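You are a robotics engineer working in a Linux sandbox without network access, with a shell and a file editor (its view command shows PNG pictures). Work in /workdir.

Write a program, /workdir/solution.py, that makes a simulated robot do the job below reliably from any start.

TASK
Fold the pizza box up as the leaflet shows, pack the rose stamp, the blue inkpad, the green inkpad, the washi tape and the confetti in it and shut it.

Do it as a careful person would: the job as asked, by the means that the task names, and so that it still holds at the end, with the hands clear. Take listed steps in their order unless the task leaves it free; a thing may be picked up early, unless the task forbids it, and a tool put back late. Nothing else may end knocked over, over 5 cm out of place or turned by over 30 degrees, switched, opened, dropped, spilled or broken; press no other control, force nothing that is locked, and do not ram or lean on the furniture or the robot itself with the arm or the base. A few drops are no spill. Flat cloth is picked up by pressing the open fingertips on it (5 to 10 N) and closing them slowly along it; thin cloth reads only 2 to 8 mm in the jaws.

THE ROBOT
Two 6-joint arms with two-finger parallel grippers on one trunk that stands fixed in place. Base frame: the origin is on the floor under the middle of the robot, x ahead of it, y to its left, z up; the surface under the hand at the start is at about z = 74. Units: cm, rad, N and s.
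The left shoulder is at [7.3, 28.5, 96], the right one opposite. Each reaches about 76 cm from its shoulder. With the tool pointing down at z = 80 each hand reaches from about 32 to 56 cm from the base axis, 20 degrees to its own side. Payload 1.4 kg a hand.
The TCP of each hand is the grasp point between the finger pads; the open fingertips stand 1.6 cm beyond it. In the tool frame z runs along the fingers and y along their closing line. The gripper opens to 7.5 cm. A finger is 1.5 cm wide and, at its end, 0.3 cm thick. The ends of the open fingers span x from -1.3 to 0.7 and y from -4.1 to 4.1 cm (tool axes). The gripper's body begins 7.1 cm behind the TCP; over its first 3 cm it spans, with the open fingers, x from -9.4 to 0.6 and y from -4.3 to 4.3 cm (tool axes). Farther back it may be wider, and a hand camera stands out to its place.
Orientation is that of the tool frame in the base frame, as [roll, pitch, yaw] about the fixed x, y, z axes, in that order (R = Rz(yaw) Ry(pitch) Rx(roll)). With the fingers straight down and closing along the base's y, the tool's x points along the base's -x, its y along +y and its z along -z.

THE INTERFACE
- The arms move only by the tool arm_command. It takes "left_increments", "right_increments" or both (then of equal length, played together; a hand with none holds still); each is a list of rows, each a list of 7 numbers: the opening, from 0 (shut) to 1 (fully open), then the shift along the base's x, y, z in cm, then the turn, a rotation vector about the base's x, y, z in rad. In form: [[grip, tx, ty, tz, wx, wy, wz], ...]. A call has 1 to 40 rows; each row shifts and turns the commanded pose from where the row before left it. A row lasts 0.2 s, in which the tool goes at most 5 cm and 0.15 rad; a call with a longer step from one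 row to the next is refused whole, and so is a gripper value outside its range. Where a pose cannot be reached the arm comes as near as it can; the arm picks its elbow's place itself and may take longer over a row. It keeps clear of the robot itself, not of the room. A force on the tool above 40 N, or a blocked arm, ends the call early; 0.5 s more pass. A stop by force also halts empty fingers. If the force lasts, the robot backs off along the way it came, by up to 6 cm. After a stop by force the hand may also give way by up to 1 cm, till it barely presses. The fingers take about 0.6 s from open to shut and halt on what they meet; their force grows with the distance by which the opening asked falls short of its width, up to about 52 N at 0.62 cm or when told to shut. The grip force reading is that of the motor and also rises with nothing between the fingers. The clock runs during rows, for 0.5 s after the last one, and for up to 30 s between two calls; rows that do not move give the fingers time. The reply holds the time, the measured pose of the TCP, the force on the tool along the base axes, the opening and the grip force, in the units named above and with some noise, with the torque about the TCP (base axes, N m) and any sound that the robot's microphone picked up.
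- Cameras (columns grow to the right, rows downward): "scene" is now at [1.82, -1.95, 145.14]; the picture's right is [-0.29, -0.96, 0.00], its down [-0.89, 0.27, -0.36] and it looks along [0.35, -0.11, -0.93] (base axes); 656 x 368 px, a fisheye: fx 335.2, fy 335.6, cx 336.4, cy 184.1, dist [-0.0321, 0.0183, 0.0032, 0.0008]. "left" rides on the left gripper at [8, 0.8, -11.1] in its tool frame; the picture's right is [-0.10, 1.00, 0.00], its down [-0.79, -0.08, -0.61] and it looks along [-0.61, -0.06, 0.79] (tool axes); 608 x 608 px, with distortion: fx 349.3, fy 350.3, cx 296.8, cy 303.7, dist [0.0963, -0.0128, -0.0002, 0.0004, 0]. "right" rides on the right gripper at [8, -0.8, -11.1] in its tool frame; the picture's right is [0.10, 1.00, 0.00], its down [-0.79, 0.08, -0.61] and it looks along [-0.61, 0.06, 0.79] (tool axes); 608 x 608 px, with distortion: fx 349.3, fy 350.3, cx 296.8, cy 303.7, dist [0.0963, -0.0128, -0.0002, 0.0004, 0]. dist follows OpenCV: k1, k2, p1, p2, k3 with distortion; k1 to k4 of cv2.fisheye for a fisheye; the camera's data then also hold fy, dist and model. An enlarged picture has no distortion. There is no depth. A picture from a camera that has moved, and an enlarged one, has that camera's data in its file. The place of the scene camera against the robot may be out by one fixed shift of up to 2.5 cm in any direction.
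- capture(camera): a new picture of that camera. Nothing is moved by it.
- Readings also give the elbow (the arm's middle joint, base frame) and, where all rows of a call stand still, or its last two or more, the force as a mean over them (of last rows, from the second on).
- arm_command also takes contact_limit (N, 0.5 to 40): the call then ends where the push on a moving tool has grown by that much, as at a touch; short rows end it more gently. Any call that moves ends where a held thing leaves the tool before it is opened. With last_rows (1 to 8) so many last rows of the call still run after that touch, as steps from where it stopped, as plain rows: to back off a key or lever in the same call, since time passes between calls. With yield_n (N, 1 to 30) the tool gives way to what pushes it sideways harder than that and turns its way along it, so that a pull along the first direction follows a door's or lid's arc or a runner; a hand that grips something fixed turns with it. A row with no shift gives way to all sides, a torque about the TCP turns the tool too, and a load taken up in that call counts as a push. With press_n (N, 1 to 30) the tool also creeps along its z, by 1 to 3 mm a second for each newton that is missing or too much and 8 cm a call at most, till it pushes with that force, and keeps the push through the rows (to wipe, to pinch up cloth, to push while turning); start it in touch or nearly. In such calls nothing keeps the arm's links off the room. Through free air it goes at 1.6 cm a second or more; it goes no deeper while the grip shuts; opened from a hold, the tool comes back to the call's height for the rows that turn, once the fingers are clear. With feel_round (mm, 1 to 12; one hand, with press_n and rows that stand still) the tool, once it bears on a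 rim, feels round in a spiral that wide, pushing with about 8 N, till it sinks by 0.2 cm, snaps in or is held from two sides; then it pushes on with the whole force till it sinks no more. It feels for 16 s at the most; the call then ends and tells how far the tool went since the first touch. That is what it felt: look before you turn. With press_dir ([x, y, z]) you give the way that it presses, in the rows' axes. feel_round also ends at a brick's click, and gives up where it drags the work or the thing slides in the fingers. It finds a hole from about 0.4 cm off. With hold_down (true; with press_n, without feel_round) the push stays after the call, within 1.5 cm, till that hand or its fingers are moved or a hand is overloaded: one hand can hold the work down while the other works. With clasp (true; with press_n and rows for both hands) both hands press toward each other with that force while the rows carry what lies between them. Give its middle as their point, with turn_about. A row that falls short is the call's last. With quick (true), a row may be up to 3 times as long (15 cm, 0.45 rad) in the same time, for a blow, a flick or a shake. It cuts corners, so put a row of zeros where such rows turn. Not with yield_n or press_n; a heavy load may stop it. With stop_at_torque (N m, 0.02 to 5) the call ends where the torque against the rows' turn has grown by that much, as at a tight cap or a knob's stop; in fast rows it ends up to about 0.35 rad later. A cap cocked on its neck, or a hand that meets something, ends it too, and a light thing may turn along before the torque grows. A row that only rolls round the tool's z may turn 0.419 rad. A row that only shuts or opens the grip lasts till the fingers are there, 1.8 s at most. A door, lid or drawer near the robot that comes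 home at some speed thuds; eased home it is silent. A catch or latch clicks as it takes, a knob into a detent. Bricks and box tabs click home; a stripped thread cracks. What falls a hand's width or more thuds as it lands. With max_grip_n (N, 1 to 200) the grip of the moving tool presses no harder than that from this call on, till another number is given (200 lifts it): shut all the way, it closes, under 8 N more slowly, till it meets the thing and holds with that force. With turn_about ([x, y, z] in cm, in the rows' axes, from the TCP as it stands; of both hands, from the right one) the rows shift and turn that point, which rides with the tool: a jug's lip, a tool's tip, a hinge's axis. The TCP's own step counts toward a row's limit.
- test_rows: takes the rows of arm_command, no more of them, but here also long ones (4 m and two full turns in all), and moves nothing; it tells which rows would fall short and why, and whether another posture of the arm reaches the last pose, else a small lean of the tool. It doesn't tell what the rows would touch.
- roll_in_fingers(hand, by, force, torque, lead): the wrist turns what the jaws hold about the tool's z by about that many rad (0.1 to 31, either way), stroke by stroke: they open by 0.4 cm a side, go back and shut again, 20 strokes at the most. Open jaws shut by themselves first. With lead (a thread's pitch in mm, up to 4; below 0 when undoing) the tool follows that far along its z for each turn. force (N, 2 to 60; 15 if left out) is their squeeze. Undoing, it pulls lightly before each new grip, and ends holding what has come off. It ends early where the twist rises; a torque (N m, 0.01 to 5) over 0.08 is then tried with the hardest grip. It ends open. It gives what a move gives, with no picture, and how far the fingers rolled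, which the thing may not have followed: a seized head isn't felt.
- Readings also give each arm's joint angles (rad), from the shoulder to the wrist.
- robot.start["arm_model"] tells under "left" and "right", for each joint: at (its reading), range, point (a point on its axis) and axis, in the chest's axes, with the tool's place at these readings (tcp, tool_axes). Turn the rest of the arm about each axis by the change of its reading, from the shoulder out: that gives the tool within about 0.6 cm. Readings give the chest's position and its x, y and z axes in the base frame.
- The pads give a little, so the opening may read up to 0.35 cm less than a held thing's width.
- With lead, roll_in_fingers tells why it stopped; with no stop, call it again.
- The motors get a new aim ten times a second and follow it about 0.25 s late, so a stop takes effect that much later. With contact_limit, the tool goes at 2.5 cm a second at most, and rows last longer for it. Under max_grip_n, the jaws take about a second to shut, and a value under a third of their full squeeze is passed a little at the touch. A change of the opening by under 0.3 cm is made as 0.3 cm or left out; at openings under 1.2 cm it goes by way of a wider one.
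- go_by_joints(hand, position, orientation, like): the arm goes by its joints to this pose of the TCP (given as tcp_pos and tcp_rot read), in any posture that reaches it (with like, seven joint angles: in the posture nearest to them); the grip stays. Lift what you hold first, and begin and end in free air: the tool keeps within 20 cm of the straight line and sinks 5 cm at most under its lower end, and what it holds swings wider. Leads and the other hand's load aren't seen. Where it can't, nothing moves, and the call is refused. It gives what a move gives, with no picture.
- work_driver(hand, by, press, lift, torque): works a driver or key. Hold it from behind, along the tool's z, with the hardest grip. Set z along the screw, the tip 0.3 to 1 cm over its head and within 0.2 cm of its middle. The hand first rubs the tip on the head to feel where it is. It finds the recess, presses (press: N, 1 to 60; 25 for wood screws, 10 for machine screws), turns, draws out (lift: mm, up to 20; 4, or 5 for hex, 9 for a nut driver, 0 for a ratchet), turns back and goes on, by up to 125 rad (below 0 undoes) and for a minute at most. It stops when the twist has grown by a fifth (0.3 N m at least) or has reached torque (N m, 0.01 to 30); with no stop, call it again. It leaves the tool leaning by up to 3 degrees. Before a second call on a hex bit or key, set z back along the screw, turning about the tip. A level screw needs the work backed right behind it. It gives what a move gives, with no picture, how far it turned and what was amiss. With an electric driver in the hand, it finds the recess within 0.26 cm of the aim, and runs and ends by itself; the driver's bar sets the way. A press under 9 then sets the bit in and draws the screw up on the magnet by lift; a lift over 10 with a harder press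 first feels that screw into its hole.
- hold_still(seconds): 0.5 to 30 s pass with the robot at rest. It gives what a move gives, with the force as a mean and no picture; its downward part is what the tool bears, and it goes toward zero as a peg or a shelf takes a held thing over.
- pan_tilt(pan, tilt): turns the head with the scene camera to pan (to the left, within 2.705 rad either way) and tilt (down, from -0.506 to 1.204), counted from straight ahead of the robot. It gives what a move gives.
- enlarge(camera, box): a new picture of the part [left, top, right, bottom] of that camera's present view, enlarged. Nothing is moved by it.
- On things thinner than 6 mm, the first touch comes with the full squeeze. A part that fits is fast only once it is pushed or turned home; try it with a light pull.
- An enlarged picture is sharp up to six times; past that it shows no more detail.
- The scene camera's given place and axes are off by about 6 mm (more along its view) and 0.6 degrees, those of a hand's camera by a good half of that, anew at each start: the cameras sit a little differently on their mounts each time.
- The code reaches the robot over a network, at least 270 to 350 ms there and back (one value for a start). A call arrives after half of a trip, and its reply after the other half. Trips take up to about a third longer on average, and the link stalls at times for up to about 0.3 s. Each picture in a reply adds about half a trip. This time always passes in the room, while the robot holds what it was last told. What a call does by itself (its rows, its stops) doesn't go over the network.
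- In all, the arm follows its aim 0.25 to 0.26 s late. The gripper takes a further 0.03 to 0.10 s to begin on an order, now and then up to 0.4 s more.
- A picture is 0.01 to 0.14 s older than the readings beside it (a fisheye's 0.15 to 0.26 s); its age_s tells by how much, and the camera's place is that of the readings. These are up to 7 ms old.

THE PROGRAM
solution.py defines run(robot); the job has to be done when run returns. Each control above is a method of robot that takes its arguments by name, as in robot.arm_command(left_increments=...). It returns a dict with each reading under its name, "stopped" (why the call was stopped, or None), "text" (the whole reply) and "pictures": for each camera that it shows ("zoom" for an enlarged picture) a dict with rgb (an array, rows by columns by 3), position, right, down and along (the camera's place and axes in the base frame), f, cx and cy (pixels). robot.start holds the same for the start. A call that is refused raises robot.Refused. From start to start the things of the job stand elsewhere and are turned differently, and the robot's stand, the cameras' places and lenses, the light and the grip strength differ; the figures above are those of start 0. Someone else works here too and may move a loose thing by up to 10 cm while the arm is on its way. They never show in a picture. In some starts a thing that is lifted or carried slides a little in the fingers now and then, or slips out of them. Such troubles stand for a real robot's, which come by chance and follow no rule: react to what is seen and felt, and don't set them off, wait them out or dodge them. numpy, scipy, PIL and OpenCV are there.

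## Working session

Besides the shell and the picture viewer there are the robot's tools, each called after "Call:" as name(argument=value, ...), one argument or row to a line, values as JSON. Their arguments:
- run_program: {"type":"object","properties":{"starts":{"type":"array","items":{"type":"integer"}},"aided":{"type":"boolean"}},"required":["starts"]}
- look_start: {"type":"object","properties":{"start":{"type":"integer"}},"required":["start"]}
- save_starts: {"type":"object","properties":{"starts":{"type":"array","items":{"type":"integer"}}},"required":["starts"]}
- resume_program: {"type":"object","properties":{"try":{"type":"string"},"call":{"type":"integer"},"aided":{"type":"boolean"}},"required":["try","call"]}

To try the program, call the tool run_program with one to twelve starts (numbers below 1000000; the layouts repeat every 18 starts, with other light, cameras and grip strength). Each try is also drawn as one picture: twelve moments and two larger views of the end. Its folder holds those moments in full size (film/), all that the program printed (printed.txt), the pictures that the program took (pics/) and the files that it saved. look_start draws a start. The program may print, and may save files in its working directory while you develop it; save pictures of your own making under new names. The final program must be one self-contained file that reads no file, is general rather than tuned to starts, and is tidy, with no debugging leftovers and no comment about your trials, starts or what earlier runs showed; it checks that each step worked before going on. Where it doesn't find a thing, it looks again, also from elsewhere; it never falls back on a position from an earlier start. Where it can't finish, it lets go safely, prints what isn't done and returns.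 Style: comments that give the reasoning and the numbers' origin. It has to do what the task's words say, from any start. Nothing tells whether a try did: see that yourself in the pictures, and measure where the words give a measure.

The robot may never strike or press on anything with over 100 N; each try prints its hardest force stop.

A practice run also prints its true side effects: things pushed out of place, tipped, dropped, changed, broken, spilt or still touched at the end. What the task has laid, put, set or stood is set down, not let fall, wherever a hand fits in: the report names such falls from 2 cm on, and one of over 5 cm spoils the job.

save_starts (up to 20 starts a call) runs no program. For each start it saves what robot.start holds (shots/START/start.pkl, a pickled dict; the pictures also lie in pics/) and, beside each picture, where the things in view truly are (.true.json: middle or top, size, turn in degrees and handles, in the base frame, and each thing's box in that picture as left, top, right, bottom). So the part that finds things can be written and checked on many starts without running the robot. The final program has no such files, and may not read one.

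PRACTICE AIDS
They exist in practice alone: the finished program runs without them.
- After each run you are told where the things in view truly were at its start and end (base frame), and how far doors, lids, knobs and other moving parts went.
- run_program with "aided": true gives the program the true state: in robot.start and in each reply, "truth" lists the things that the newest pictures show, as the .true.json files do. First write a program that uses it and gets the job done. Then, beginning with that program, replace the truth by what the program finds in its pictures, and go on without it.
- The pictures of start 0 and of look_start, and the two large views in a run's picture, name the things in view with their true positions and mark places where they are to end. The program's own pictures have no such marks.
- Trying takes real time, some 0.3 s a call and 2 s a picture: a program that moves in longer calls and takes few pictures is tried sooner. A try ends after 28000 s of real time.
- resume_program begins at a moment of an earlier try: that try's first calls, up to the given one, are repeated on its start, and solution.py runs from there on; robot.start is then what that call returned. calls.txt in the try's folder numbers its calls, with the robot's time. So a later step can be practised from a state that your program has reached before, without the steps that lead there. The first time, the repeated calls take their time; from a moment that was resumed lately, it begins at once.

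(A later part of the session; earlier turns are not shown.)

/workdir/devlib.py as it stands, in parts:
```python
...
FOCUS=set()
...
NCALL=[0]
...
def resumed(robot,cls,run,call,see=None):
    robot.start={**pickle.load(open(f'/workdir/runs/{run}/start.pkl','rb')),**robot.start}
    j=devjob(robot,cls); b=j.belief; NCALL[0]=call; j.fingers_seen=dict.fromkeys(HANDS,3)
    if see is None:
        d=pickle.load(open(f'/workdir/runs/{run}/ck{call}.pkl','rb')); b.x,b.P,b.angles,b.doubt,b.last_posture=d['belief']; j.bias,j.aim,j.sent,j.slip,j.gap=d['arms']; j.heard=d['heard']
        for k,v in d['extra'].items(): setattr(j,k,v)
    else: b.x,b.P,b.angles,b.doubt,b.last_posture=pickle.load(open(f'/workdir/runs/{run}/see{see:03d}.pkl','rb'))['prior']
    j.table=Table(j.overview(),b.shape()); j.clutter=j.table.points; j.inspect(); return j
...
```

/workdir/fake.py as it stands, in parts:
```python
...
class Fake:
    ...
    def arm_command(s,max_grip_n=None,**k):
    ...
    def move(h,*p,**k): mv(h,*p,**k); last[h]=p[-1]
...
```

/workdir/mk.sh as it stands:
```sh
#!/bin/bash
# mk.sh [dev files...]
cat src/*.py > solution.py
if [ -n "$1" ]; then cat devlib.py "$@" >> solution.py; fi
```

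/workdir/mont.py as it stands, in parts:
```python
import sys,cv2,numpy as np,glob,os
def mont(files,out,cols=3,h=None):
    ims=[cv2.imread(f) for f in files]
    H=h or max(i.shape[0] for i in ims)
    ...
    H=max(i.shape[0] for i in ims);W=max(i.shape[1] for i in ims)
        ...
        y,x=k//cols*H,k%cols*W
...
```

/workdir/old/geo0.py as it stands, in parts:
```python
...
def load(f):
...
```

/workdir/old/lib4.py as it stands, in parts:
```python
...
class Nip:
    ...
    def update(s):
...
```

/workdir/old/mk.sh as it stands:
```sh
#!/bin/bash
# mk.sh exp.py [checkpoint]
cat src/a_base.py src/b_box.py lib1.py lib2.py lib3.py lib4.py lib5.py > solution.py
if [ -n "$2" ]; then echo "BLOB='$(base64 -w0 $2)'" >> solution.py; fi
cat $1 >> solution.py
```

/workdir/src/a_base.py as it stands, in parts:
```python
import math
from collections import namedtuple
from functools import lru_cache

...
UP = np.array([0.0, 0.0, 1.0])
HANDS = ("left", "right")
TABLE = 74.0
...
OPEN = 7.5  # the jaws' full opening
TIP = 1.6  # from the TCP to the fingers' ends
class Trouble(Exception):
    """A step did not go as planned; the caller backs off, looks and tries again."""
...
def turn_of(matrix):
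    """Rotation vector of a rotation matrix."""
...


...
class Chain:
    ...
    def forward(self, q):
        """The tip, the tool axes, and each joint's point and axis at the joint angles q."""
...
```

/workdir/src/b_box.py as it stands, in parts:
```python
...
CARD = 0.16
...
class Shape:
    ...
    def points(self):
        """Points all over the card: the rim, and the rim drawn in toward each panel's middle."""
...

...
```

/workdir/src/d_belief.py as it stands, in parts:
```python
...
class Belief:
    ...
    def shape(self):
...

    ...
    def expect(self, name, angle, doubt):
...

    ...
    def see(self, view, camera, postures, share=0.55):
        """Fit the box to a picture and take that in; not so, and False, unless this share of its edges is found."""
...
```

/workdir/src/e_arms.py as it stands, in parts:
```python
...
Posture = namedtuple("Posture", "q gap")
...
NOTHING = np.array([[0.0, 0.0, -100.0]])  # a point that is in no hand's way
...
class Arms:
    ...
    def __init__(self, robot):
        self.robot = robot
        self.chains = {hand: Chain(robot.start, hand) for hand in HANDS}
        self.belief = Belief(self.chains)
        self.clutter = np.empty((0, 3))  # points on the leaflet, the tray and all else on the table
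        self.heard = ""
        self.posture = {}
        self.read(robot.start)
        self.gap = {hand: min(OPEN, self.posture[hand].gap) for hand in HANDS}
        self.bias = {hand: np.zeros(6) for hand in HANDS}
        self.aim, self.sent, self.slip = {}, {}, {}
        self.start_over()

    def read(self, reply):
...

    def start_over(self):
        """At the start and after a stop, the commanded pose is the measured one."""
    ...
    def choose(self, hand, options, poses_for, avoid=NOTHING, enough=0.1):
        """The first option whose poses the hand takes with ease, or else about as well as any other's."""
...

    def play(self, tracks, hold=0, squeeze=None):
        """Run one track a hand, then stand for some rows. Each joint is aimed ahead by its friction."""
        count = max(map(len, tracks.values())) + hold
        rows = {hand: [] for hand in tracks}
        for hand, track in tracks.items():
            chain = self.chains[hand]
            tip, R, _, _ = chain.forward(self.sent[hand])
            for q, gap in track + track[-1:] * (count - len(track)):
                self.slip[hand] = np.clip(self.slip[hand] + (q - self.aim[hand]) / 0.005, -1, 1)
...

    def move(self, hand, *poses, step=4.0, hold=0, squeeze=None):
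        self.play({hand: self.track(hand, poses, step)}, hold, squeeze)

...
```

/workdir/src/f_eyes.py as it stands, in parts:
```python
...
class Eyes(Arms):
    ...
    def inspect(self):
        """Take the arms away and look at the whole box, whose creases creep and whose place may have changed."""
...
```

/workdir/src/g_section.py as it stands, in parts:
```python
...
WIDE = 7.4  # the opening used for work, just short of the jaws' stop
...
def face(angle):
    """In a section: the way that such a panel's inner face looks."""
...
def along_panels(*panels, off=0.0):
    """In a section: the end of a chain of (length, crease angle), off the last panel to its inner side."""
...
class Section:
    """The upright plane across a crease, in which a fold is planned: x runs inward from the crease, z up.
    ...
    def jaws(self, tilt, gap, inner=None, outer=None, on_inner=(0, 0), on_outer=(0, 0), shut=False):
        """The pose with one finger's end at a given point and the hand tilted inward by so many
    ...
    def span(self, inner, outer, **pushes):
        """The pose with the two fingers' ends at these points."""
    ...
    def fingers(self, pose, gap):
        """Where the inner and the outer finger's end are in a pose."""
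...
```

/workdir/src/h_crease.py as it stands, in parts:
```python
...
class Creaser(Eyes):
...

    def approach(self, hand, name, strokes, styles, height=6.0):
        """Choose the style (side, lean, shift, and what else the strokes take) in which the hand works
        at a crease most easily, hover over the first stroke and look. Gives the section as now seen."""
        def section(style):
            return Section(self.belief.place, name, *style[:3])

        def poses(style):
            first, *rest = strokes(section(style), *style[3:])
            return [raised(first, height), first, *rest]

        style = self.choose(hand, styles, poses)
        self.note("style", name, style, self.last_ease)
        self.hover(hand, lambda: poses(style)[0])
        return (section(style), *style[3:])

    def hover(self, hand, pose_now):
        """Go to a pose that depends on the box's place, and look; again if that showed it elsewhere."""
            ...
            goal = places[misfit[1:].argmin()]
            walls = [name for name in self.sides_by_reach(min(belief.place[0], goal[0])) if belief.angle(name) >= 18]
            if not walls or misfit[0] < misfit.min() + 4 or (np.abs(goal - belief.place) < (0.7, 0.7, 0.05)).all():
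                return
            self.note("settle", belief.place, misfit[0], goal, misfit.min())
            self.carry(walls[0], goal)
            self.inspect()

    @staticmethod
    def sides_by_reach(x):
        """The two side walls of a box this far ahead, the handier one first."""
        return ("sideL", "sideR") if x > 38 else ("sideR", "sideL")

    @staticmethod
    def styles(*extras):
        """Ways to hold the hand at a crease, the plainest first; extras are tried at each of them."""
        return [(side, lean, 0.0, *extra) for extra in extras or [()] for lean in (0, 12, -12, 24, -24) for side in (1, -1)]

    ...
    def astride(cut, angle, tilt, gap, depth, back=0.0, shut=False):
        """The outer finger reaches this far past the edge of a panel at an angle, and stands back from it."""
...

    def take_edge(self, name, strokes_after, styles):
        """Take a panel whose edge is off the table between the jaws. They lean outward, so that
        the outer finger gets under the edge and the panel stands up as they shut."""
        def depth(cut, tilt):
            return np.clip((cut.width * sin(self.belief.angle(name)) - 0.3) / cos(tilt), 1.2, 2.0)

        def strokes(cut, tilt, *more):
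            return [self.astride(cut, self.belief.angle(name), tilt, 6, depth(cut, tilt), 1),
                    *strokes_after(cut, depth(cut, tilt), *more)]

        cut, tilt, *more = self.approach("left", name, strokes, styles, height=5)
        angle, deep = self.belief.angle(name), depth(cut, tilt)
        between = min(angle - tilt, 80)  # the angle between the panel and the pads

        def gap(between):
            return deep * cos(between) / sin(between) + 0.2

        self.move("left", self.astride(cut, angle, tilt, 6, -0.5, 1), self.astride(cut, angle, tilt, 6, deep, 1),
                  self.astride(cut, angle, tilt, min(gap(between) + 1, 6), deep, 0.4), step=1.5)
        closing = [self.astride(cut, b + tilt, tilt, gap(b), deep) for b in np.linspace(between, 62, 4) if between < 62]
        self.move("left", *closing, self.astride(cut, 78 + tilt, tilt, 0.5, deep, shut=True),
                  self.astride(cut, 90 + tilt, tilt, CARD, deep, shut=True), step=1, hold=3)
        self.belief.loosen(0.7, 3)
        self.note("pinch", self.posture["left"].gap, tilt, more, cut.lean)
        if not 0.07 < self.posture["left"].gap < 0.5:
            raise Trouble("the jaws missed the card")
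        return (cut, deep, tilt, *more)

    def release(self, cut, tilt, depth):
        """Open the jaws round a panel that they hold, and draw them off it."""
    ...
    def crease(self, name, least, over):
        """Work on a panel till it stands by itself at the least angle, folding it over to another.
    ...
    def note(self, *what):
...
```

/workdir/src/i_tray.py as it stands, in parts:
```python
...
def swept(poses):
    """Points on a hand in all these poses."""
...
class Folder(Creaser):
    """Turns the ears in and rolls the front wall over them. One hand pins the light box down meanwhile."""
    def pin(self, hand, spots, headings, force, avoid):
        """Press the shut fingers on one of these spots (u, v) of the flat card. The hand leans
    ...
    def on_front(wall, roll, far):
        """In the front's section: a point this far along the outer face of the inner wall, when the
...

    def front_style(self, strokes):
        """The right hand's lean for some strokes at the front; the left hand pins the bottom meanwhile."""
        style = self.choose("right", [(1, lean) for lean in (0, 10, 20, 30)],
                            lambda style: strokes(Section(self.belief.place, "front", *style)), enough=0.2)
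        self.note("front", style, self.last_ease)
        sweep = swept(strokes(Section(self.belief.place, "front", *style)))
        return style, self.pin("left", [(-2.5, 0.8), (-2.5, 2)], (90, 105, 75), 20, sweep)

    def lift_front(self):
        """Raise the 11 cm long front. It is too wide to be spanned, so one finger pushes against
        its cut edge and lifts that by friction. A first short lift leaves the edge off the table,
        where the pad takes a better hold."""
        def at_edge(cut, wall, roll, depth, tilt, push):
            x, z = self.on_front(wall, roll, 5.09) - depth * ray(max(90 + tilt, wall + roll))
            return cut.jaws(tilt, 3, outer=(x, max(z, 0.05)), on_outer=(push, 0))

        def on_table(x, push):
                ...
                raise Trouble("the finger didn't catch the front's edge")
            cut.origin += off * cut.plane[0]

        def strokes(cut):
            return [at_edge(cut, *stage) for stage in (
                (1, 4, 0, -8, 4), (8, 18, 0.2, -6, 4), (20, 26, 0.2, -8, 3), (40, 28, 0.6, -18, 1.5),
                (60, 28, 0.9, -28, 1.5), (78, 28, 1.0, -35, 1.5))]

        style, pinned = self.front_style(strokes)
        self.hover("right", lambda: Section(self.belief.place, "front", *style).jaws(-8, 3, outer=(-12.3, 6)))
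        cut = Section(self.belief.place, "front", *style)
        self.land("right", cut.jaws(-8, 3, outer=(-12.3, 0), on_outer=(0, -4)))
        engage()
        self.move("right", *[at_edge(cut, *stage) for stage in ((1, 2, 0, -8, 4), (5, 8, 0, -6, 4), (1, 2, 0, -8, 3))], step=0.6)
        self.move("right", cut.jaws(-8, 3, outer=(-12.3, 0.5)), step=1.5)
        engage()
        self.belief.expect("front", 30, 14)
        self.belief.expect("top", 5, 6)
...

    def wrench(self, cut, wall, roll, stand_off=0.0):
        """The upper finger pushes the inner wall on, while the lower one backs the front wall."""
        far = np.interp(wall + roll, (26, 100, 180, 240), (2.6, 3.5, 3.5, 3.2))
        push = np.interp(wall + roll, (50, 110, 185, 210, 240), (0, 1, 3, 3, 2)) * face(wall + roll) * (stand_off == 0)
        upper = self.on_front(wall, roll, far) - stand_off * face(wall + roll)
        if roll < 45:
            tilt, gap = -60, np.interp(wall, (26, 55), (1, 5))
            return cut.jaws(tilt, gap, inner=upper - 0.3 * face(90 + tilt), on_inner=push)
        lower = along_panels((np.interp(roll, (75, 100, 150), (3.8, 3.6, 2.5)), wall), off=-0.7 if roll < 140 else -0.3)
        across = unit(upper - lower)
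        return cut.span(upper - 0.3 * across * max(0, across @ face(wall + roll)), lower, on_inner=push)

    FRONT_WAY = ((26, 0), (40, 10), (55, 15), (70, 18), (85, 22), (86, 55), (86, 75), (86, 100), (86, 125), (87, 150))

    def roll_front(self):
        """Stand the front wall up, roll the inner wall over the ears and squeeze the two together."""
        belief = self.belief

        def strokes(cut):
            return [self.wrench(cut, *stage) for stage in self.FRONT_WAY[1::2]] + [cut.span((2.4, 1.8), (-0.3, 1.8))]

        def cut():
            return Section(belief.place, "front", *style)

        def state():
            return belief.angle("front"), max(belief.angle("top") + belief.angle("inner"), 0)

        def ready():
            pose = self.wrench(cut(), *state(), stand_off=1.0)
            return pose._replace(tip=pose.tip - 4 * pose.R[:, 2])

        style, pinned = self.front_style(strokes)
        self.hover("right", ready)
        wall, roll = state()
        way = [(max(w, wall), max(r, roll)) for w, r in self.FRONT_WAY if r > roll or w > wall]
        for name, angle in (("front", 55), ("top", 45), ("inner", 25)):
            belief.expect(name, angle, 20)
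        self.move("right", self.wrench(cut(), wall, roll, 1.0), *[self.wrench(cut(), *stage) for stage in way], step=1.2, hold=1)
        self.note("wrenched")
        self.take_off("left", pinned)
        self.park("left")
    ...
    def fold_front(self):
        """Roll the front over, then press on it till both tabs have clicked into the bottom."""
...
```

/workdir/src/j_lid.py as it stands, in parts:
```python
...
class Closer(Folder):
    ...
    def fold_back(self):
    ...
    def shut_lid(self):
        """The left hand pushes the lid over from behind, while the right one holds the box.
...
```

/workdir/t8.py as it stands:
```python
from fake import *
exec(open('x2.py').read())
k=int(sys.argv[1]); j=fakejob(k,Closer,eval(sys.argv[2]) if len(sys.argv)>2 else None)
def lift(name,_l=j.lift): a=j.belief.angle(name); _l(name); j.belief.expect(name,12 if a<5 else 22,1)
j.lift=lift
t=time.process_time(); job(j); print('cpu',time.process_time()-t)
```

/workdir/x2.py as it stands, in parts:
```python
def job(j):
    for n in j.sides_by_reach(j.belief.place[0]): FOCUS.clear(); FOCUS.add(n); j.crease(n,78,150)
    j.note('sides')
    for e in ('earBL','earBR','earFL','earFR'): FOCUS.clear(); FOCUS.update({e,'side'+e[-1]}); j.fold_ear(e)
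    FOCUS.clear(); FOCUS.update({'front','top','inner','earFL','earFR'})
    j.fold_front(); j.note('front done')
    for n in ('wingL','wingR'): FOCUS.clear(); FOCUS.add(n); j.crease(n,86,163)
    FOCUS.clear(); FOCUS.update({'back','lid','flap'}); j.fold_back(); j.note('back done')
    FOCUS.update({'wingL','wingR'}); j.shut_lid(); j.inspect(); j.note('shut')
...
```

```bash
cd /workdir && python - <<'E'
p='src/h_crease.py'; s=open(p).read()
s=s.replace("def approach(self, hand, name, strokes, styles, height=6.0):","def approach(self, hand, name, strokes, styles, height=6.0, avoid=NOTHING):")
s=s.replace("style = self.choose(hand, styles, poses)\n","style = self.choose(hand, styles, poses, avoid)\n")
s=s.replace("def take_edge(self, name, strokes_after, styles):","def take_edge(self, name, strokes_after, styles, avoid=NOTHING):")
s=s.replace('self.approach("left", name, strokes, styles, height=5)','self.approach("left", name, strokes, styles, 5, avoid)')
open(p,'w').write(s)
p='src/i_tray.py'; s=open(p).read()
old=s[s.index("    def front_style"):s.index("    def lift_front")]
new='''    def front_style(self, strokes):
        """The right hand's lean for some strokes at the front, and the points that it sweeps in them."""
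        style = self.choose("right", [(1, lean) for lean in (0, 10, 20, 30)],
                            lambda style: strokes(Section(self.belief.place, "front", *style)), enough=0.2)
        self.note("front", style, self.last_ease)
        return style, swept(strokes(Section(self.belief.place, "front", *style)))

'''
s=s.replace(old,new)
s=s.replace('''        style, pinned = self.front_style(strokes)
        self.hover("right", lambda: Section(''','''        style, sweep = self.front_style(strokes)
        card = self.belief.shape().points()
        pinned = self.pin("left", [(-2.5, 0.8), (-2.5, -0.5)], (90, 105, 75), 20, np.vstack([sweep, card[card[:, 2] > TABLE + 2]]))
        self.hover("right", lambda: Section(''')
old=s[s.index("    def wrench"):s.index("    @staticmethod\n    def saddle")]
new='''    def wrench(self, cut, wall, roll, stand_off=0.0):
        """The upper finger pushes the inner wall on, while the lower one backs the front wall.
        The hand lies no flatter than 30 degrees, or it would meet the table."""
        far = np.interp(wall + roll, (26, 100, 180, 240), (2.6, 3.5, 3.5, 3.2))
        push = np.interp(wall + roll, (50, 110, 185, 210, 240), (0, 1, 3, 3, 2)) * face(wall + roll) * (stand_off == 0)
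        upper = self.on_front(wall, roll, far) - stand_off * face(wall + roll)
        lower = along_panels((np.interp(roll, (75, 100, 150), (3.8, 3.6, 2.5)), wall), off=-0.7 if roll < 140 else -0.3)
        x, z = upper - lower
        tilt = -min(math.degrees(math.atan2(z, x)), 60)
        across = face(90 + tilt)
        upper = upper - 0.3 * across * max(0, across @ face(wall + roll))
        return cut.jaws(tilt, np.clip(across @ (upper - lower), 1, WIDE), inner=upper, on_inner=push)

    FRONT_WAY = ((26, 0), (40, 10), (55, 15), (70, 18), (85, 22), (86, 55), (86, 75), (86, 100), (86, 125), (87, 150))

    def hold_side(self, avoid):
        """The left hand holds the near side wall upright and presses it on the table. That steadies
        the box, and gives the front wall something to stop against."""
        def strokes(cut, depth):
            return [self.astride(cut, 90, 0, CARD, depth, shut=True)]

        styles = [(1, lean, shift, tilt) for lean in (12, 24, 33) for shift in (2, 3.2) for tilt in (-12,)]
        cut, depth, _ = self.take_edge("sideL", strokes, styles, avoid)
        self.move("left", self.astride(cut, 90, 0, CARD, depth, shut=True), self.astride(cut, 90, 0, CARD, depth, shut=True)._replace(force=-12 * UP), hold=1)
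        self.belief.expect("sideL", 90, 3)
        return cut, 0, depth

    def roll_front(self):
        """Stand the front wall up, roll the inner wall over the ears and squeeze the two together."""
        belief = self.belief

        def strokes(cut):
            return [self.wrench(cut, *stage) for stage in self.FRONT_WAY[1::2]] + [cut.span((2.4, 1.8), (-0.3, 1.8))]

        def cut():
            return Section(belief.place, "front", *style)

        def state():
            return belief.angle("front"), max(belief.angle("top") + belief.angle("inner"), 0)

        def ready():
            pose = self.wrench(cut(), *state(), stand_off=1.0)
            return pose._replace(tip=pose.tip - 4 * pose.R[:, 2])

        style, sweep = self.front_style(strokes)
        held = self.hold_side(sweep)
        self.see("left")
        self.hover("right", ready)
        wall, roll = state()
        way = [(max(w, wall), max(r, roll)) for w, r in self.FRONT_WAY if r > roll or w > wall]
        for name, angle in (("front", 55), ("top", 45), ("inner", 25)):
            belief.expect(name, angle, 20)
        self.move("right", self.wrench(cut(), wall, roll, 1.0), step=1.2)
        for stage in way:
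            self.move("right", self.wrench(cut(), *stage), step=1.2, hold=1)
            self.snap(stage, cut())
        self.move("right", cut().span((2.2, 3), (-0.3, 3)), step=1, hold=2)
        self.snap("a", cut())
        self.move("right", cut().span((2.4, 1.8), (-0.3, 1.8)), step=1, hold=2)
        self.snap("b", cut())
        self.move("right", cut().span((0.66, 1.8), (-0.08, 1.8), shut=True), hold=6, squeeze=35)
        self.snap("shut", cut())
        if 0.55 < self.posture["right"].gap < 0.95:  # the double wall is 0.74 cm thick
            for name, angle in (("front", 90), ("top", 83), ("inner", 97), ("earFL", 90), ("earFR", 90), ("sideL", 90), ("sideR", 90)):
                belief.expect(name, angle, 2)
        self.move("right", cut().jaws(0, 4, inner=(2.3, 2.2)), hold=2)
        self.move("right", cut().jaws(-17, 4, inner=(1.3, 9)))
        self.release(*held)

    def snap(self, *what):
        pass

'''
s=s.replace(old,new)
open(p,'w').write(s)
E
cat > x4.py <<'E'
def _snap(s,tag,cut):
    snap(s,f'{NCALL[0]}','left'); g=s.posture['right'].gap
    s.note(tag,cut.fingers(s.pose('right'),g),g,np.array(s.reply['right_contact_force']),s.heard)
Folder.snap=_snap
@guarded
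def run(robot):
    j=resumed(robot,Closer,'061_start13',275,54); FOCUS.update({'front','top','inner','earFL','earFR','sideL','sideR'})
    j.roll_front(); j.inspect(); j.note('end',j.heard,j.belief.angles)
E
python t8.py 1 2>&1 | cut -c1-150 | grep -A14 "front is .0 0 0"; ./mk.sh x4.py
```

```text
322 front is [0 0 0] 
322 front [1 0] 0.6
322 pin [[-2.5 0.8] 105 25 45] 0.11
336 edge 0
344 edge 0
349 front up
360 front is [30 5 0] 
360 front [1 10] 0.35
360 style sideL [1 33 2 -12] 0.1
370 pinch 0.16 -12 [] 33
408 front is [90 83 97] 
408 style front [1 0 0] 0.72
427 front is [90 83 97] 
427 style front [1 0 4.5] 0.69
447 front is [90 83 97] 
```

```bash
cd /workdir && python - <<'E'
p='src/i_tray.py'; s=open(p).read()
old=s[s.index('        self.move("left", self.astride(cut, 90, 0, CARD, depth, shut=True), self.astride'):s.index("        return cut, 0, depth")]
new='''        upright, = strokes(cut, depth)
        self.move("left", upright, hold=2)
        self.belief.expect("sideL", 90, 3)
        self.see("left")
        self.move("left", upright._replace(force=-12 * UP), hold=1)
'''
s=s.replace(old,new).replace('''        self.see("left")
        self.hover("right", ready)''','''        self.hover("right", ready)''')
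open(p,'w').write(s)
E
./mk.sh x4.py; python t8.py 1 2>&1 | tail -1
```

```text
cpu 7.559087130999999
```

Call:
resume_program(
  try="061_start13",
  call=275,
  aided=true,
)

```text
start 13: the program ran to its end; ended at 674 s after 30 calls; force stops 0; side effects: kit box front is still touched; kit box inner is still touched; kit box left side is still touched; picture: runs/062_start13/film.png
truly, at the start (base frame, cm): pizza box middle [52.3, 23.0, 74.1], turned -2.0 degrees; rose stamp middle [45.7, -13.5, 75.4], turned 23.0 degrees; pizza box inside top [52.3, 23.1, 74.2], turned -2.0 degrees; blue inkpad middle [43.4, -6.7, 75.3], turned 14.0 degrees; green inkpad middle [50.2, -4.6, 75.3], turned 21.0 degrees; washi tape middle [52.5, -11.4, 75.3], turned 18.0 degrees; confetti middle [51.2, -19.4, 75.4], turned 18.0 degrees; pizza box left front ear middle [41.3, 13.7, 74.1], turned to -0.0 degrees (shut 90.0, open 0.0); pizza box left side middle [41.6, 23.3, 74.1], turned to -0.0 degrees (shut 90.0, open 0.0); pizza box front wall middle [52.0, 13.3, 74.1], turned to -0.0 degrees (shut 90.0, open 0.0); pizza box wall top middle [51.9, 10.5, 74.1], turned to -0.0 degrees (shut 90.0, open 0.0); pizza box left back ear middle [42.0, 32.9, 74.1], turned to 0.0 degrees (shut 90.0, open 0.0); pizza box inner wall middle [51.8, 7.6, 74.1], turned to -0.0 degrees (shut 90.0, open 0.0); pizza box back wall middle [52.7, 32.6, 74.1], turned to -0.0 degrees (shut 90.0, open 0.0); pizza box left lid wing middle [43.3, 42.5, 74.1], turned to 0.0 degrees (shut 90.0, open 0.0); pizza box right front ear middle [62.6, 12.9, 74.1], turned to -0.0 degrees (shut 90.0, open 0.0)
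truly, at the end (base frame, cm): pizza box middle [39.4, 19.3, 74.2], turned -3.0 degrees; pizza box inside top [39.4, 19.4, 74.3], turned -3.0 degrees; green inkpad middle [50.2, -4.6, 75.3], turned 21.0 degrees; washi tape middle [52.5, -11.4, 75.3], turned 18.0 degrees; pizza box wall top middle [39.1, 12.5, 79.3], turned to 98.3 degrees (shut 90.0, open 0.0); pizza box inner wall middle [39.2, 14.8, 77.7], turned to 29.7 degrees (shut 90.0, open 0.0); pizza box front wall middle [39.1, 12.2, 76.8], turned to 89.5 degrees (shut 90.0, open 0.0); pizza box left side middle [31.3, 19.7, 76.8], turned to 89.9 degrees (shut 90.0, open 0.0); pizza box left back ear middle [34.4, 26.4, 76.7], turned to 88.3 degrees (shut 90.0, open 0.0); pizza box left front ear middle [33.9, 12.8, 76.8], turned to 89.6 degrees (shut 90.0, open 0.0); pizza box right front ear middle [44.3, 12.3, 76.7], turned to 90.9 degrees (shut 90.0, open 0.0); pizza box right side middle [47.5, 18.9, 76.8], turned to 90.2 degrees (shut 90.0, open 0.0); pizza box back wall middle [39.9, 28.9, 74.1], turned to 0.1 degrees (shut 90.0, open 0.0); pizza box right back ear middle [45.0, 26.0, 76.7], turned to 86.2 degrees (shut 90.0, open 0.0); pizza box left lid wing middle [30.7, 38.9, 74.1], turned to 0.4 degrees (shut 90.0, open 0.0); pizza box lid middle [40.3, 38.1, 74.1], turned to 0.1 degrees (shut 90.0, open 0.0)
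truly, parts that move: pizza box left front ear turns from 90 (shut) to 0 (open) degrees: -0 at the start, -5.4 to 167.3 on the way, 89.6 at the end; pizza box left side turns from 90 (shut) to 0 (open) degrees: -0 at the start, -0 to 138.6 on the way, 89.9 at the end; pizza box front wall turns from 90 (shut) to 0 (open) degrees: -0 at the start, -3 to 90.8 on the way, 89.5 at the end; pizza box wall top turns from 90 (shut) to 0 (open) degrees: -0 at the start, -0.4 to 98.3 on the way, 98.3 at the end; pizza box left back ear turns from 90 (shut) to 0 (open) degrees: 0 at the start, -5.3 to 167.6 on the way, 88.3 at the end; pizza box inner wall turns from 90 (shut) to 0 (open) degrees: -0 at the start, -0 to 29.7 on the way, 29.7 at the end; pizza box back wall turns from 90 (shut) to 0 (open) degrees: -0 at the start, -1.1 to 0.8 on the way, 0.1 at the end; pizza box left lid wing turns from 90 (shut) to 0 (open) degrees: 0 at the start, 0 to 0.4 on the way, 0.4 at the end
```

```bash
cd /workdir; cut -c1-250 runs/062_start13/log.txt | grep -v '^    '; python mont.py 4 450 runs/062_start13/see00[123].jpg runs/062_start13/snap_*.jpg
```

```text
634/278 front [1 20] 0.29 | sideL=79 earFL=88 [39.4 19.2 -3]
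634/278 style sideL [1 33 3.2 -12] 0.16 | sideL=79 earFL=88 [39.4 19.2 -3]
646/282 pinch 0.17 -12 [] 33 | sideL=78 earFL=88 front=41 top=1 [39.4 19.3 -3]
657/290 [40 10] [[-6.7 5.67] [-7.57 4.2]] 1.7 [-0.1 -0.2 -0.2]  | sideL=90 earFL=88 front=43 top=1 inner=1 earFR=87 [39.3 19.2 -3]
659/292 [55 15] [[-4.7 7.49] [-6.36 4.68]] 3.26 [-0.8 -1.1 -1.4]  | sideL=90 earFL=88 front=61 top=1 inner=1 earFR=87 [39.3 19.2 -3]
661/294 [70 18] [[-2.34 8.83] [-4.59 4.99]] 4.45 [0.2 0 -0.6]  | sideL=90 earFL=89 front=78 top=3 inner=2 earFR=87 [39.3 19.3 -3]
663/296 [85 22] [[0.29 9.19] [-2.45 4.52]] 5.41 [-2.4 -3.7 1.7]  | sideL=90 earFL=90 front=90 top=7 inner=6 earFR=91 sideR=82 [39.3 19.3 -3]
665/298 [86 55] [[1.99 7.8] [-1.53 3.69]] 5.41 [-0.7 -3.6 1.6]  | sideL=90 earFL=94 front=91 top=36 inner=13 earFR=94 sideR=82 [39.4 19.3 -3]
667/300 [86 75] [[2.62 6.94] [-1.79 3.81]] 5.41 [-0.5 -4.1 3.3]  | sideL=90 earFL=98 front=91 top=49 inner=18 earFR=97 sideR=82 [39.4 19.3 -3]
670/302 [86 100] [[2.87 5.71] [-1.53 4.08]] 4.69 [-0.4 -2.7 2.6]  | sideL=90 earFL=90 front=90 top=74 inner=17 earFR=96 sideR=87 [39.4 19.3 -3]
672/304 [86 125] [[2.58 4.52] [-1.4 3.74]] 4.05 [0.9 -1.4 2.7]  | sideL=90 earFL=90 front=89 top=97 inner=19 earFR=92 sideR=90 [39.4 19.3 -3]
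  STOP in move:917 < roll_front:1617 < run:1899 < run:1886 rows 1 tip [38.93 13.32 78.34] z [0.37 0.06 -0.93] F [-0.3, 1.4, -0.4] q [0.96 1.05 0.94 0.82 1.86 1] call 305 []
Traceback (most recent call last):
  File "solution.py", line 1886, in run
  File "solution.py", line 1899, in run
  File "solution.py", line 1617, in roll_front
  File "solution.py", line 917, in move
  File "solution.py", line 1848, in _dplay
  File "solution.py", line 914, in play
<run_path>.Trouble: stopped: stopped in row 2 (right hand): the held thing left the tool; the commanded pose is now the measured one
```

View /workdir/w/m.png

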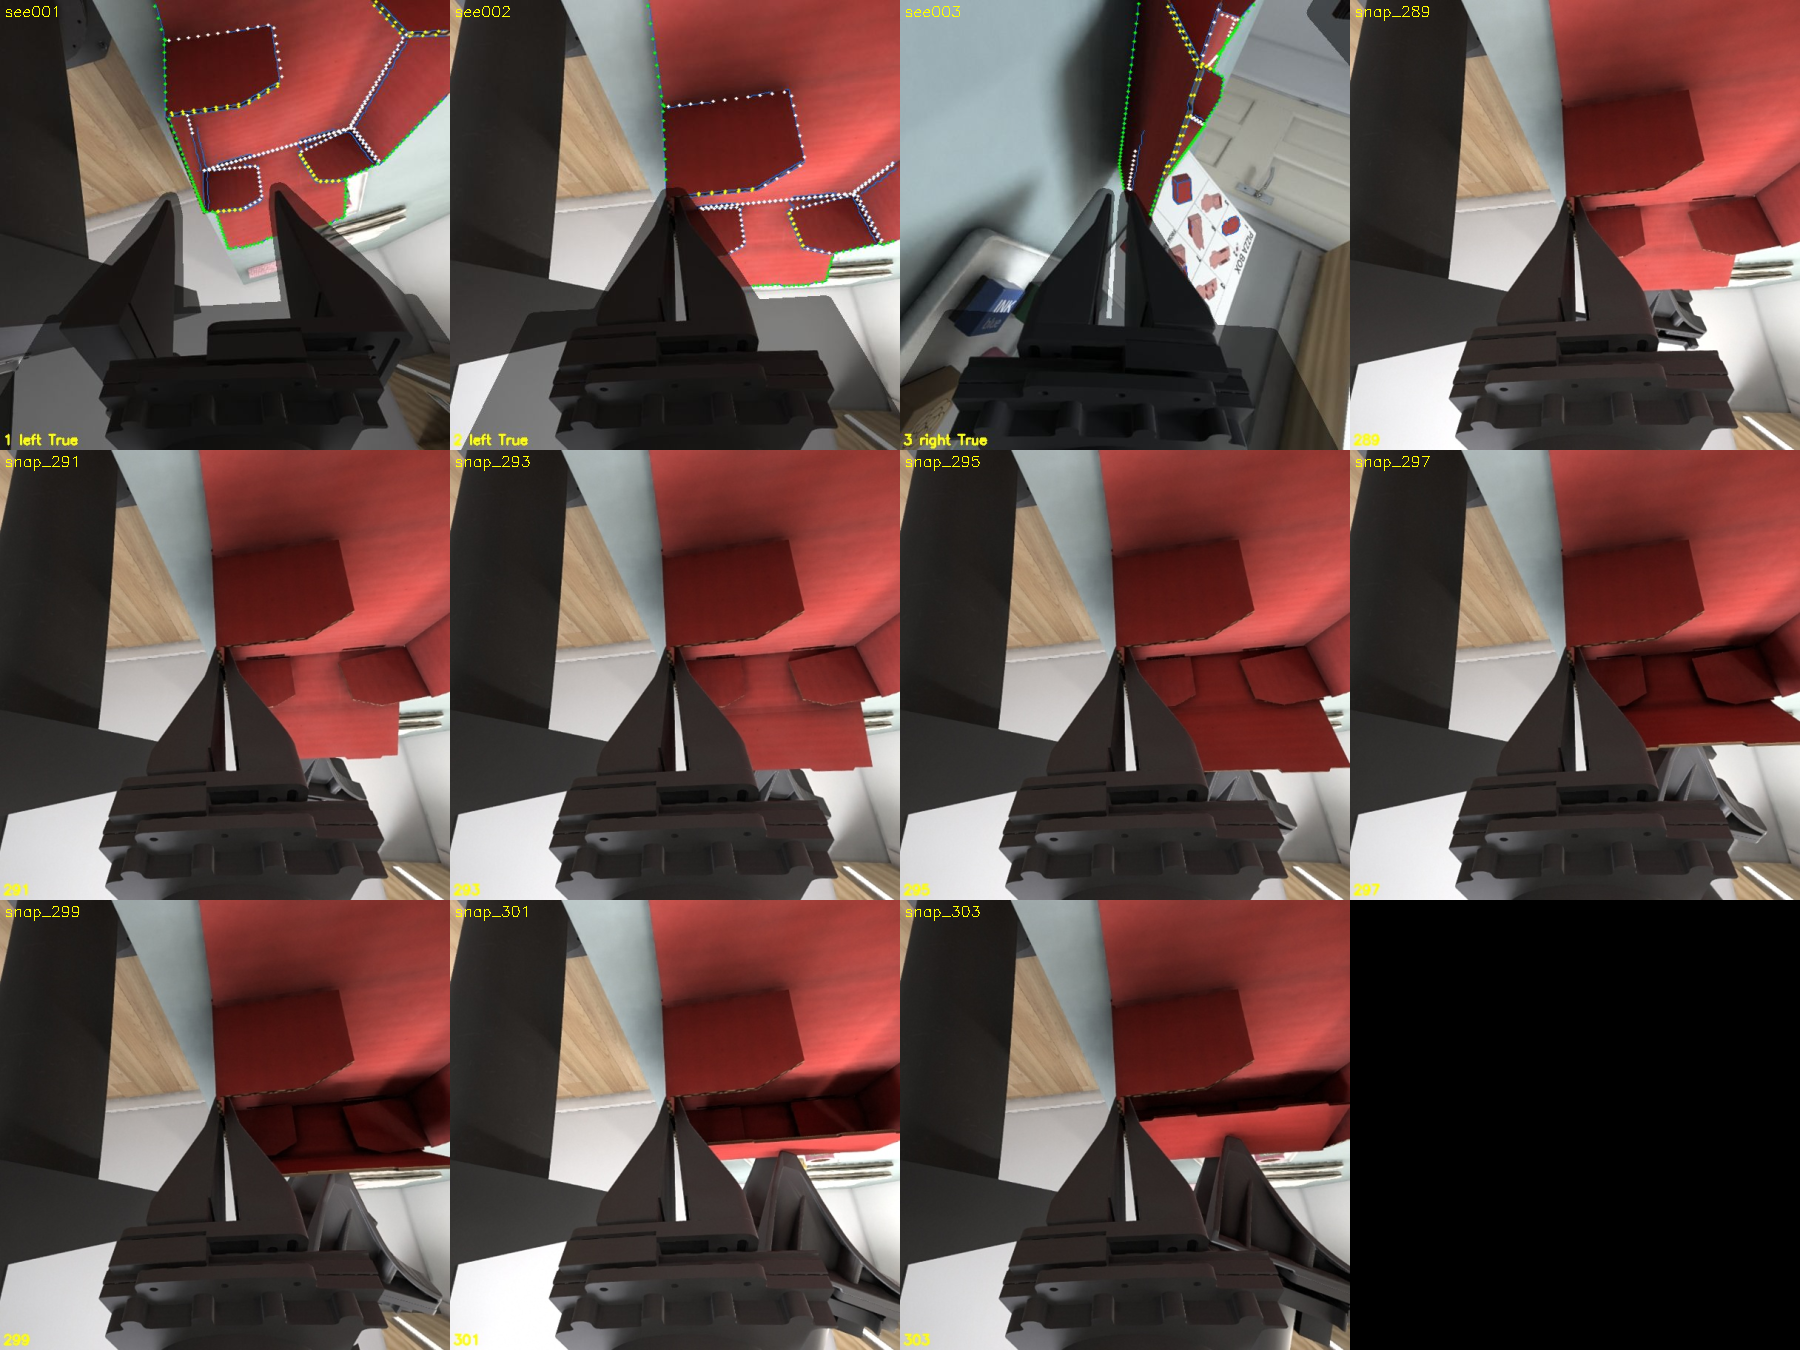

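```bash
cd /workdir && python - <<'E'
p='src/e_arms.py'; s=open(p).read()
old=s[s.index("    def play(self"):s.index("    def move(self")]
new='''    def row(self, hand, posture):
        """The row that takes a hand on to a posture. Each joint is aimed ahead by its friction."""
        chain = self.chains[hand]
        self.slip[hand] = np.clip(self.slip[hand] + (posture.q - self.aim[hand]) / 0.005, -1, 1)
        q = np.clip(posture.q + self.slip[hand] * self.FRICTION + self.bias[hand], chain.low + 0.01, chain.high - 0.01)
        tip0, R0, _, _ = chain.forward(self.sent[hand])
        while True:
            tip, R, _, _ = chain.forward(q)
            shift, spin = tip - tip0 - TIP * (R[:, 2] - R0[:, 2]), turn_of(R @ R0.T)
            if np.linalg.norm(shift) < 4.95 and np.linalg.norm(spin) < 0.149:
                break
            q = q + 0.1 * (self.sent[hand] - q)  # too long after a new trim or a stop; the next row catches up
        self.aim[hand], self.sent[hand], self.gap[hand] = posture.q, q, posture.gap
        return [float(x) for x in (np.clip(posture.gap / OPEN, 0, 1), *shift, *spin)]

    def play(self, tracks, hold=0, squeeze=None):
        """Run one track a hand, then stand for some rows.

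        Card that slides along both pads makes the robot stop as if it had lost a load. Unless
        a hand does carry something, both go on from there."""
        count, done = max(map(len, tracks.values())) + hold, 0
        options = {} if squeeze is None else {"max_grip_n": squeeze}
        while done < count:
            batch = range(done, min(done + 40, count))
            rows = {hand + "_increments": [self.row(hand, track[min(i, len(track) - 1)]) for i in batch]
                    for hand, track in tracks.items()}
            try:
                self.read(self.robot.arm_command(**rows, **options))
                stop = self.reply["stopped"] or ("out of reach" if "out of reach" in self.reply["text"] else "")
            except self.robot.Refused as refusal:
                stop = str(refusal)
            done = batch.stop
            if stop:
                tracks = {hand: tracks.get(hand, [Posture(self.aim[hand], self.gap[hand])]) for hand in HANDS}
                self.start_over()
                slid = re.search(r"row (\\d+).*held thing left", stop)
                if self.carrying or not slid:
                    raise Trouble(stop)
                done, count = batch.start + int(slid[1]) - 1, count + 1

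'''
s=s.replace(old,new).replace('''        self.heard = ""
''','''        self.heard = ""
        self.carrying = False
''')
open(p,'w').write(s)
p='src/a_base.py'; s=open(p).read(); s=s.replace("import math\n","import math\nimport re\n"); open(p,'w').write(s)
E
cat > x4.py <<'E'
def _snap(s,tag,cut):
    if isinstance(tag,str) or tag[1]>100: snap(s,f'{NCALL[0]}','left')
    g=s.posture['right'].gap
    s.note(tag,cut.fingers(s.pose('right'),g),g,np.array(s.reply['right_contact_force']),np.array(s.reply['left_contact_force']),s.heard)
Folder.snap=_snap
@guarded
def run(robot):
    j=resumed(robot,Closer,'061_start13',275,54); FOCUS.update({'front','top','inner','earFL','earFR','sideL','sideR'})
    j.roll_front(); j.inspect(); j.note('end',j.heard,j.belief.angles)
    j.fold_front(); j.note('front done')
    for n in ('wingL','wingR'): FOCUS.clear(); FOCUS.add(n); j.crease(n,86,163)
    FOCUS.clear(); FOCUS.update({'back','lid','flap'}); j.fold_back(); j.note('back done')
    FOCUS.update({'wingL','wingR'}); j.shut_lid(); j.inspect(); j.note('shut')
E
sed -i 's/j.fold_front(); j.note/j.heard0=j.heard; j.fold_front(); j.note/' x4.py; ./mk.sh x4.py; python t8.py 1 2>&1 | tail -1
```

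```text
cpu 7.868168974
```

Call:
resume_program(
  try="061_start13",
  call=275,
  aided=true,
)

```text
start 13: the program ran to its end; ended at 1355 s after 430 calls; force stops 0; side effects: none; picture: runs/063_start13/film.png
truly, at the start (base frame, cm): pizza box middle [52.3, 23.0, 74.1], turned -2.0 degrees; rose stamp middle [45.7, -13.5, 75.4], turned 23.0 degrees; pizza box inside top [52.3, 23.1, 74.2], turned -2.0 degrees; blue inkpad middle [43.4, -6.7, 75.3], turned 14.0 degrees; green inkpad middle [50.2, -4.6, 75.3], turned 21.0 degrees; washi tape middle [52.5, -11.4, 75.3], turned 18.0 degrees; confetti middle [51.2, -19.4, 75.4], turned 18.0 degrees; pizza box left front ear middle [41.3, 13.7, 74.1], turned to -0.0 degrees (shut 90.0, open 0.0); pizza box left side middle [41.6, 23.3, 74.1], turned to -0.0 degrees (shut 90.0, open 0.0); pizza box front wall middle [52.0, 13.3, 74.1], turned to -0.0 degrees (shut 90.0, open 0.0); pizza box wall top middle [51.9, 10.5, 74.1], turned to -0.0 degrees (shut 90.0, open 0.0); pizza box left back ear middle [42.0, 32.9, 74.1], turned to 0.0 degrees (shut 90.0, open 0.0); pizza box inner wall middle [51.8, 7.6, 74.1], turned to -0.0 degrees (shut 90.0, open 0.0); pizza box back wall middle [52.7, 32.6, 74.1], turned to -0.0 degrees (shut 90.0, open 0.0); pizza box left lid wing middle [43.3, 42.5, 74.1], turned to 0.0 degrees (shut 90.0, open 0.0); pizza box right front ear middle [62.6, 12.9, 74.1], turned to -0.0 degrees (shut 90.0, open 0.0)
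truly, at the end (base frame, cm): pizza box middle [40.5, 15.4, 74.1], turned 1.0 degrees; rose stamp middle [45.7, -13.5, 75.4], turned 23.0 degrees; pizza box inside top [40.5, 15.5, 74.2], turned 1.0 degrees; blue inkpad middle [43.4, -6.7, 75.3], turned 14.0 degrees; green inkpad middle [50.2, -4.6, 75.3], turned 21.0 degrees; washi tape middle [52.5, -11.4, 75.3], turned 18.0 degrees; confetti middle [51.2, -19.4, 75.4], turned 18.0 degrees; pizza box left lid wing middle [30.5, 34.4, 74.1], turned to 0.3 degrees (shut 90.0, open 0.0); pizza box lid flap middle [40.1, 43.0, 74.1], turned to 0.0 degrees (shut 90.0, open 0.0); pizza box lid middle [40.2, 34.2, 74.1], turned to -0.1 degrees (shut 90.0, open 0.0); pizza box left back ear middle [34.6, 22.2, 77.2], turned to 87.9 degrees (shut 90.0, open 0.0); pizza box back wall middle [40.4, 25.0, 74.1], turned to 0.1 degrees (shut 90.0, open 0.0); pizza box right lid wing middle [49.9, 34.7, 74.1], turned to 0.5 degrees (shut 90.0, open 0.0); pizza box right back ear middle [46.1, 22.5, 77.1], turned to 85.6 degrees (shut 90.0, open 0.0); pizza box left side middle [31.9, 15.3, 76.7], turned to 79.0 degrees (shut 90.0, open 0.0)
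truly, parts that move: pizza box left front ear turns from 90 (shut) to 0 (open) degrees: -0 at the start, -0 to 101.1 on the way, 88.3 at the end; pizza box left side turns from 90 (shut) to 0 (open) degrees: -0 at the start, -0 to 90.1 on the way, 79 at the end; pizza box front wall turns from 90 (shut) to 0 (open) degrees: -0 at the start, -0 to 90.8 on the way, 52.1 at the end; pizza box wall top turns from 90 (shut) to 0 (open) degrees: -0 at the start, -12.9 to 99.8 on the way, 16.9 at the end; pizza box left back ear turns from 90 (shut) to 0 (open) degrees: 0 at the start, 0 to 88.4 on the way, 87.9 at the end; pizza box inner wall turns from 90 (shut) to 0 (open) degrees: -0 at the start, -0 to 118.6 on the way, 69.5 at the end; pizza box back wall turns from 90 (shut) to 0 (open) degrees: -0 at the start, -0.5 to 0.8 on the way, 0.1 at the end; pizza box left lid wing turns from 90 (shut) to 0 (open) degrees: 0 at the start, 0 to 0.4 on the way, 0.3 at the end
```

```bash
cd /workdir; cut -c1-220 runs/063_start13/log.txt | grep -v '^    ' | sed 's/sideL=90 //' | sed -n '8,42p'
```

```text
663/293 [86 55] [[1.95 7.66] [-1.6 3.58]] 5.41 [-0.4 -5.1 0.3] [-0.8 1.3 13.4]  | sideL=89 earFL=95 front=91 top=37 inner=13 earFR=95 sideR=82 [39.3 19.3 -3]
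665/294 [86 75] [[2.55 6.81] [-1.88 3.7]] 5.41 [-1.5 -4.8 3.8] [-0.4 -0.1 13.3]  | sideL=89 earFL=100 front=91 top=52 inner=18 earFR=97 sideR=83 [39.3 19.3 -3]
667/295 [86 100] [[2.82 5.4] [-1.58 3.8]] 4.69 [0.1 -1.2 3.9] [0 -0.1 12.9]  | sideL=89 earFL=94 front=91 top=81 inner=16 earFR=96 sideR=88 [39.3 19.3 -3]
668/297 [86 125] [[2.55 4.59] [-1.42 3.82]] 4.05 [-2.3 -2.7 4.4] [0.3 -0.5 12.7]  | earFL=92 front=90 top=95 inner=19 earFR=93 sideR=90 [39.3 19.3 -3]
672/300 [87 150] [[1.85 4.1] [-0.6 3.91]] 2.45 [-2.7 -3 4.7] [-0.2 1.2 19]  | earFL=90 front=88 top=98 inner=34 earFR=90 sideR=90 [39.4 19.3 -3]
674/302 a [[2.1 4.09] [-0.35 4.1]] 2.45 [0.7 0.5 3.3] [-2.2 1.6 17.1]  | earFL=90 front=89 top=98 inner=38 earFR=90 sideR=90 [39.4 19.3 -3]
677/304 b [[2.31 3.36] [-0.17 3.35]] 2.48 [1 1.3 4] [-2.2 0.7 17]  | earFL=90 front=90 top=100 inner=44 earFR=90 sideR=90 [39.4 19.3 -3]
679/306 shut [[1.3 3.25] [-0.23 3.24]] 1.53 [-0.1 1.3 3.7] [-0.2 2.1 17.4]  | earFL=90 front=90 top=94 inner=67 earFR=90 sideR=90 [39.4 19.3 -3]
691/312 end  [0 49.92 37.97 59.13 0.19 0.1 -0.08 79.34 89.13 86.98 0.04 81.32 87.38 86.7 0.22] | sideL=79 earFL=88 front=90 top=94 inner=67 earFR=90 sideR=90 [39.4 19.3 -3]
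691/312 front is [49.92 37.97 59.13]  | sideL=79 earFL=88 front=90 top=94 inner=67 earFR=90 sideR=90 [39.4 19.3 -3]
691/312 front [1 20] 0.29 | sideL=79 earFL=88 front=90 top=94 inner=67 earFR=90 sideR=90 [39.4 19.3 -3]
691/312 style sideL [1 33 3.2 -12] 0.16 | sideL=79 earFL=88 front=90 top=94 inner=67 earFR=90 sideR=90 [39.4 19.3 -3]
   see#5 left True [169 215] {'inner': 23, 'top': -21} [-0.4 0.2 0]
703/316 pinch 0.17 -12 [] 33 | sideL=78 earFL=88 front=52 top=58 inner=34 earFR=90 sideR=90 [39.1 19.3 -3]
   see#6 left True [110 134] {'inner': 23, 'top': -22} [-0.3 0.3 0.1]
   see#7 right True [110 120] {'top': -22, 'inner': 22} [-0.4 0.3 -0.2]
716/323 [55 91.97] [[-0.32 6.12] [-3.18 1.93]] 5.07 [-0.4 -1.1 3.6] [-2.4 -1.3 12.1]  | earFL=88 front=53 top=69 inner=38 earFR=87 sideR=82 [39.2 19.3 -3]
717/324 [70 91.97] [[1.4 5.94] [-2.44 2.63]] 5.07 [-0.4 -1 0.7] [-1.1 -1.9 12.2]  | earFL=88 front=69 top=68 inner=38 earFR=109 sideR=85 [39.2 19.3 -3]
719/325 [85 91.97] [[2.75 5.4] [-1.83 3.23]] 5.07 [-1.4 -1.8 3.8] [-0.7 -1.5 12.8]  | earFL=89 front=82 top=68 inner=38 earFR=126 sideR=92 [39.2 19.3 -3]
720/326 [86 91.97] [[2.77 5.4] [-1.84 3.29]] 5.07 [-0.7 -2.5 3.5] [-0.6 -0.8 11.9]  | earFL=89 front=82 top=68 inner=38 earFR=126 sideR=92 [39.2 19.3 -3]
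722/327 [86 91.97] [[2.78 5.4] [-1.83 3.29]] 5.07 [-0.6 -1.4 1.8] [-0.8 -0.7 12.9]  | earFL=89 front=82 top=68 inner=38 earFR=126 sideR=92 [39.2 19.3 -3]
723/328 [86 100] [[2.79 5.36] [-1.71 3.73]] 4.79 [-1 -1.2 5.4] [-1.5 -0.9 12.3]  | earFL=89 front=82 top=68 inner=38 earFR=125 sideR=92 [39.2 19.3 -3]
724/330 [86 125] [[2.69 5.34] [-1.31 4.53]] 4.08 [-1.7 -3.4 8.5] [-0.8 -1.4 12.3]  | earFL=89 front=82 top=68 inner=38 earFR=125 sideR=92 [39.2 19.3 -3]
726/332 [87 150] [[2.67 5.32] [-0.47 4.97]] 3.16 [1.9 1.6 10.5] [0.1 1.4 11.9]  | earFL=90 front=89 top=-5 inner=111 earFR=124 sideR=92 [39.2 19.4 -3]
729/334 a [[2.99 5.36] [-0.14 5.22]] 3.13 [-1 -4.7 5.3] [-0.7 -0.3 12.6]  | earFL=90 front=90 top=-4 inner=109 earFR=124 sideR=92 [39.3 19.5 -2]
731/336 b [[3.06 5.29] [-0.06 5.17]] 3.13 [-1.2 -2.1 10.5] [-1.6 -0.5 12.5]  | sideL=89 earFL=92 front=90 top=-1 inner=107 earFR=123 sideR=92 [39.3 19.5 -2]
733/338 shut [[2.7 5.35] [-0.15 5.18]] 2.86 [-0.4 -1 11.1] [-1.2 -1.1 12.1]  | sideL=89 earFL=94 front=91 top=-3 inner=109 earFR=121 sideR=92 [39.3 19.5 -2]
745/344 front is [48.56 43.72 45.6]  | sideL=79 earFL=88 front=91 top=-3 inner=109 earFR=121 sideR=92 [39.3 19.5 -2]
745/344 front [1 20] 0.27 | sideL=79 earFL=88 front=91 top=-3 inner=109 earFR=121 sideR=92 [39.3 19.5 -2]
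745/344 style sideL [1 33 3.2 -12] 0.16 | sideL=79 earFL=88 front=91 top=-3 inner=109 earFR=121 sideR=92 [39.3 19.5 -2]
   see#9 left True [169 224] {'inner': -13, 'top': 15} [-0.4 0.3 -0.5]
758/348 pinch 0.17 -12 [] 33 | sideL=78 earFL=88 front=52 top=25 inner=63 earFR=121 sideR=92 [39.1 19.5 -2]
   see#10 left True [113 143] {'inner': -13, 'top': 14} [-0.3 0.3 -0.5]
   see#11 right True [101 129] {'top': 13, 'inner': -12} [-0.3 0.3 -0.6]
770/355 [55 88.94] [[-0.41 6.5] [-3.05 2.34]] 4.93 [0 -1 1.3] [1.1 -0.8 13.8]  | earFL=88 front=53 top=32 inner=71 earFR=87 sideR=82 [39.2 19.5 -2]
```

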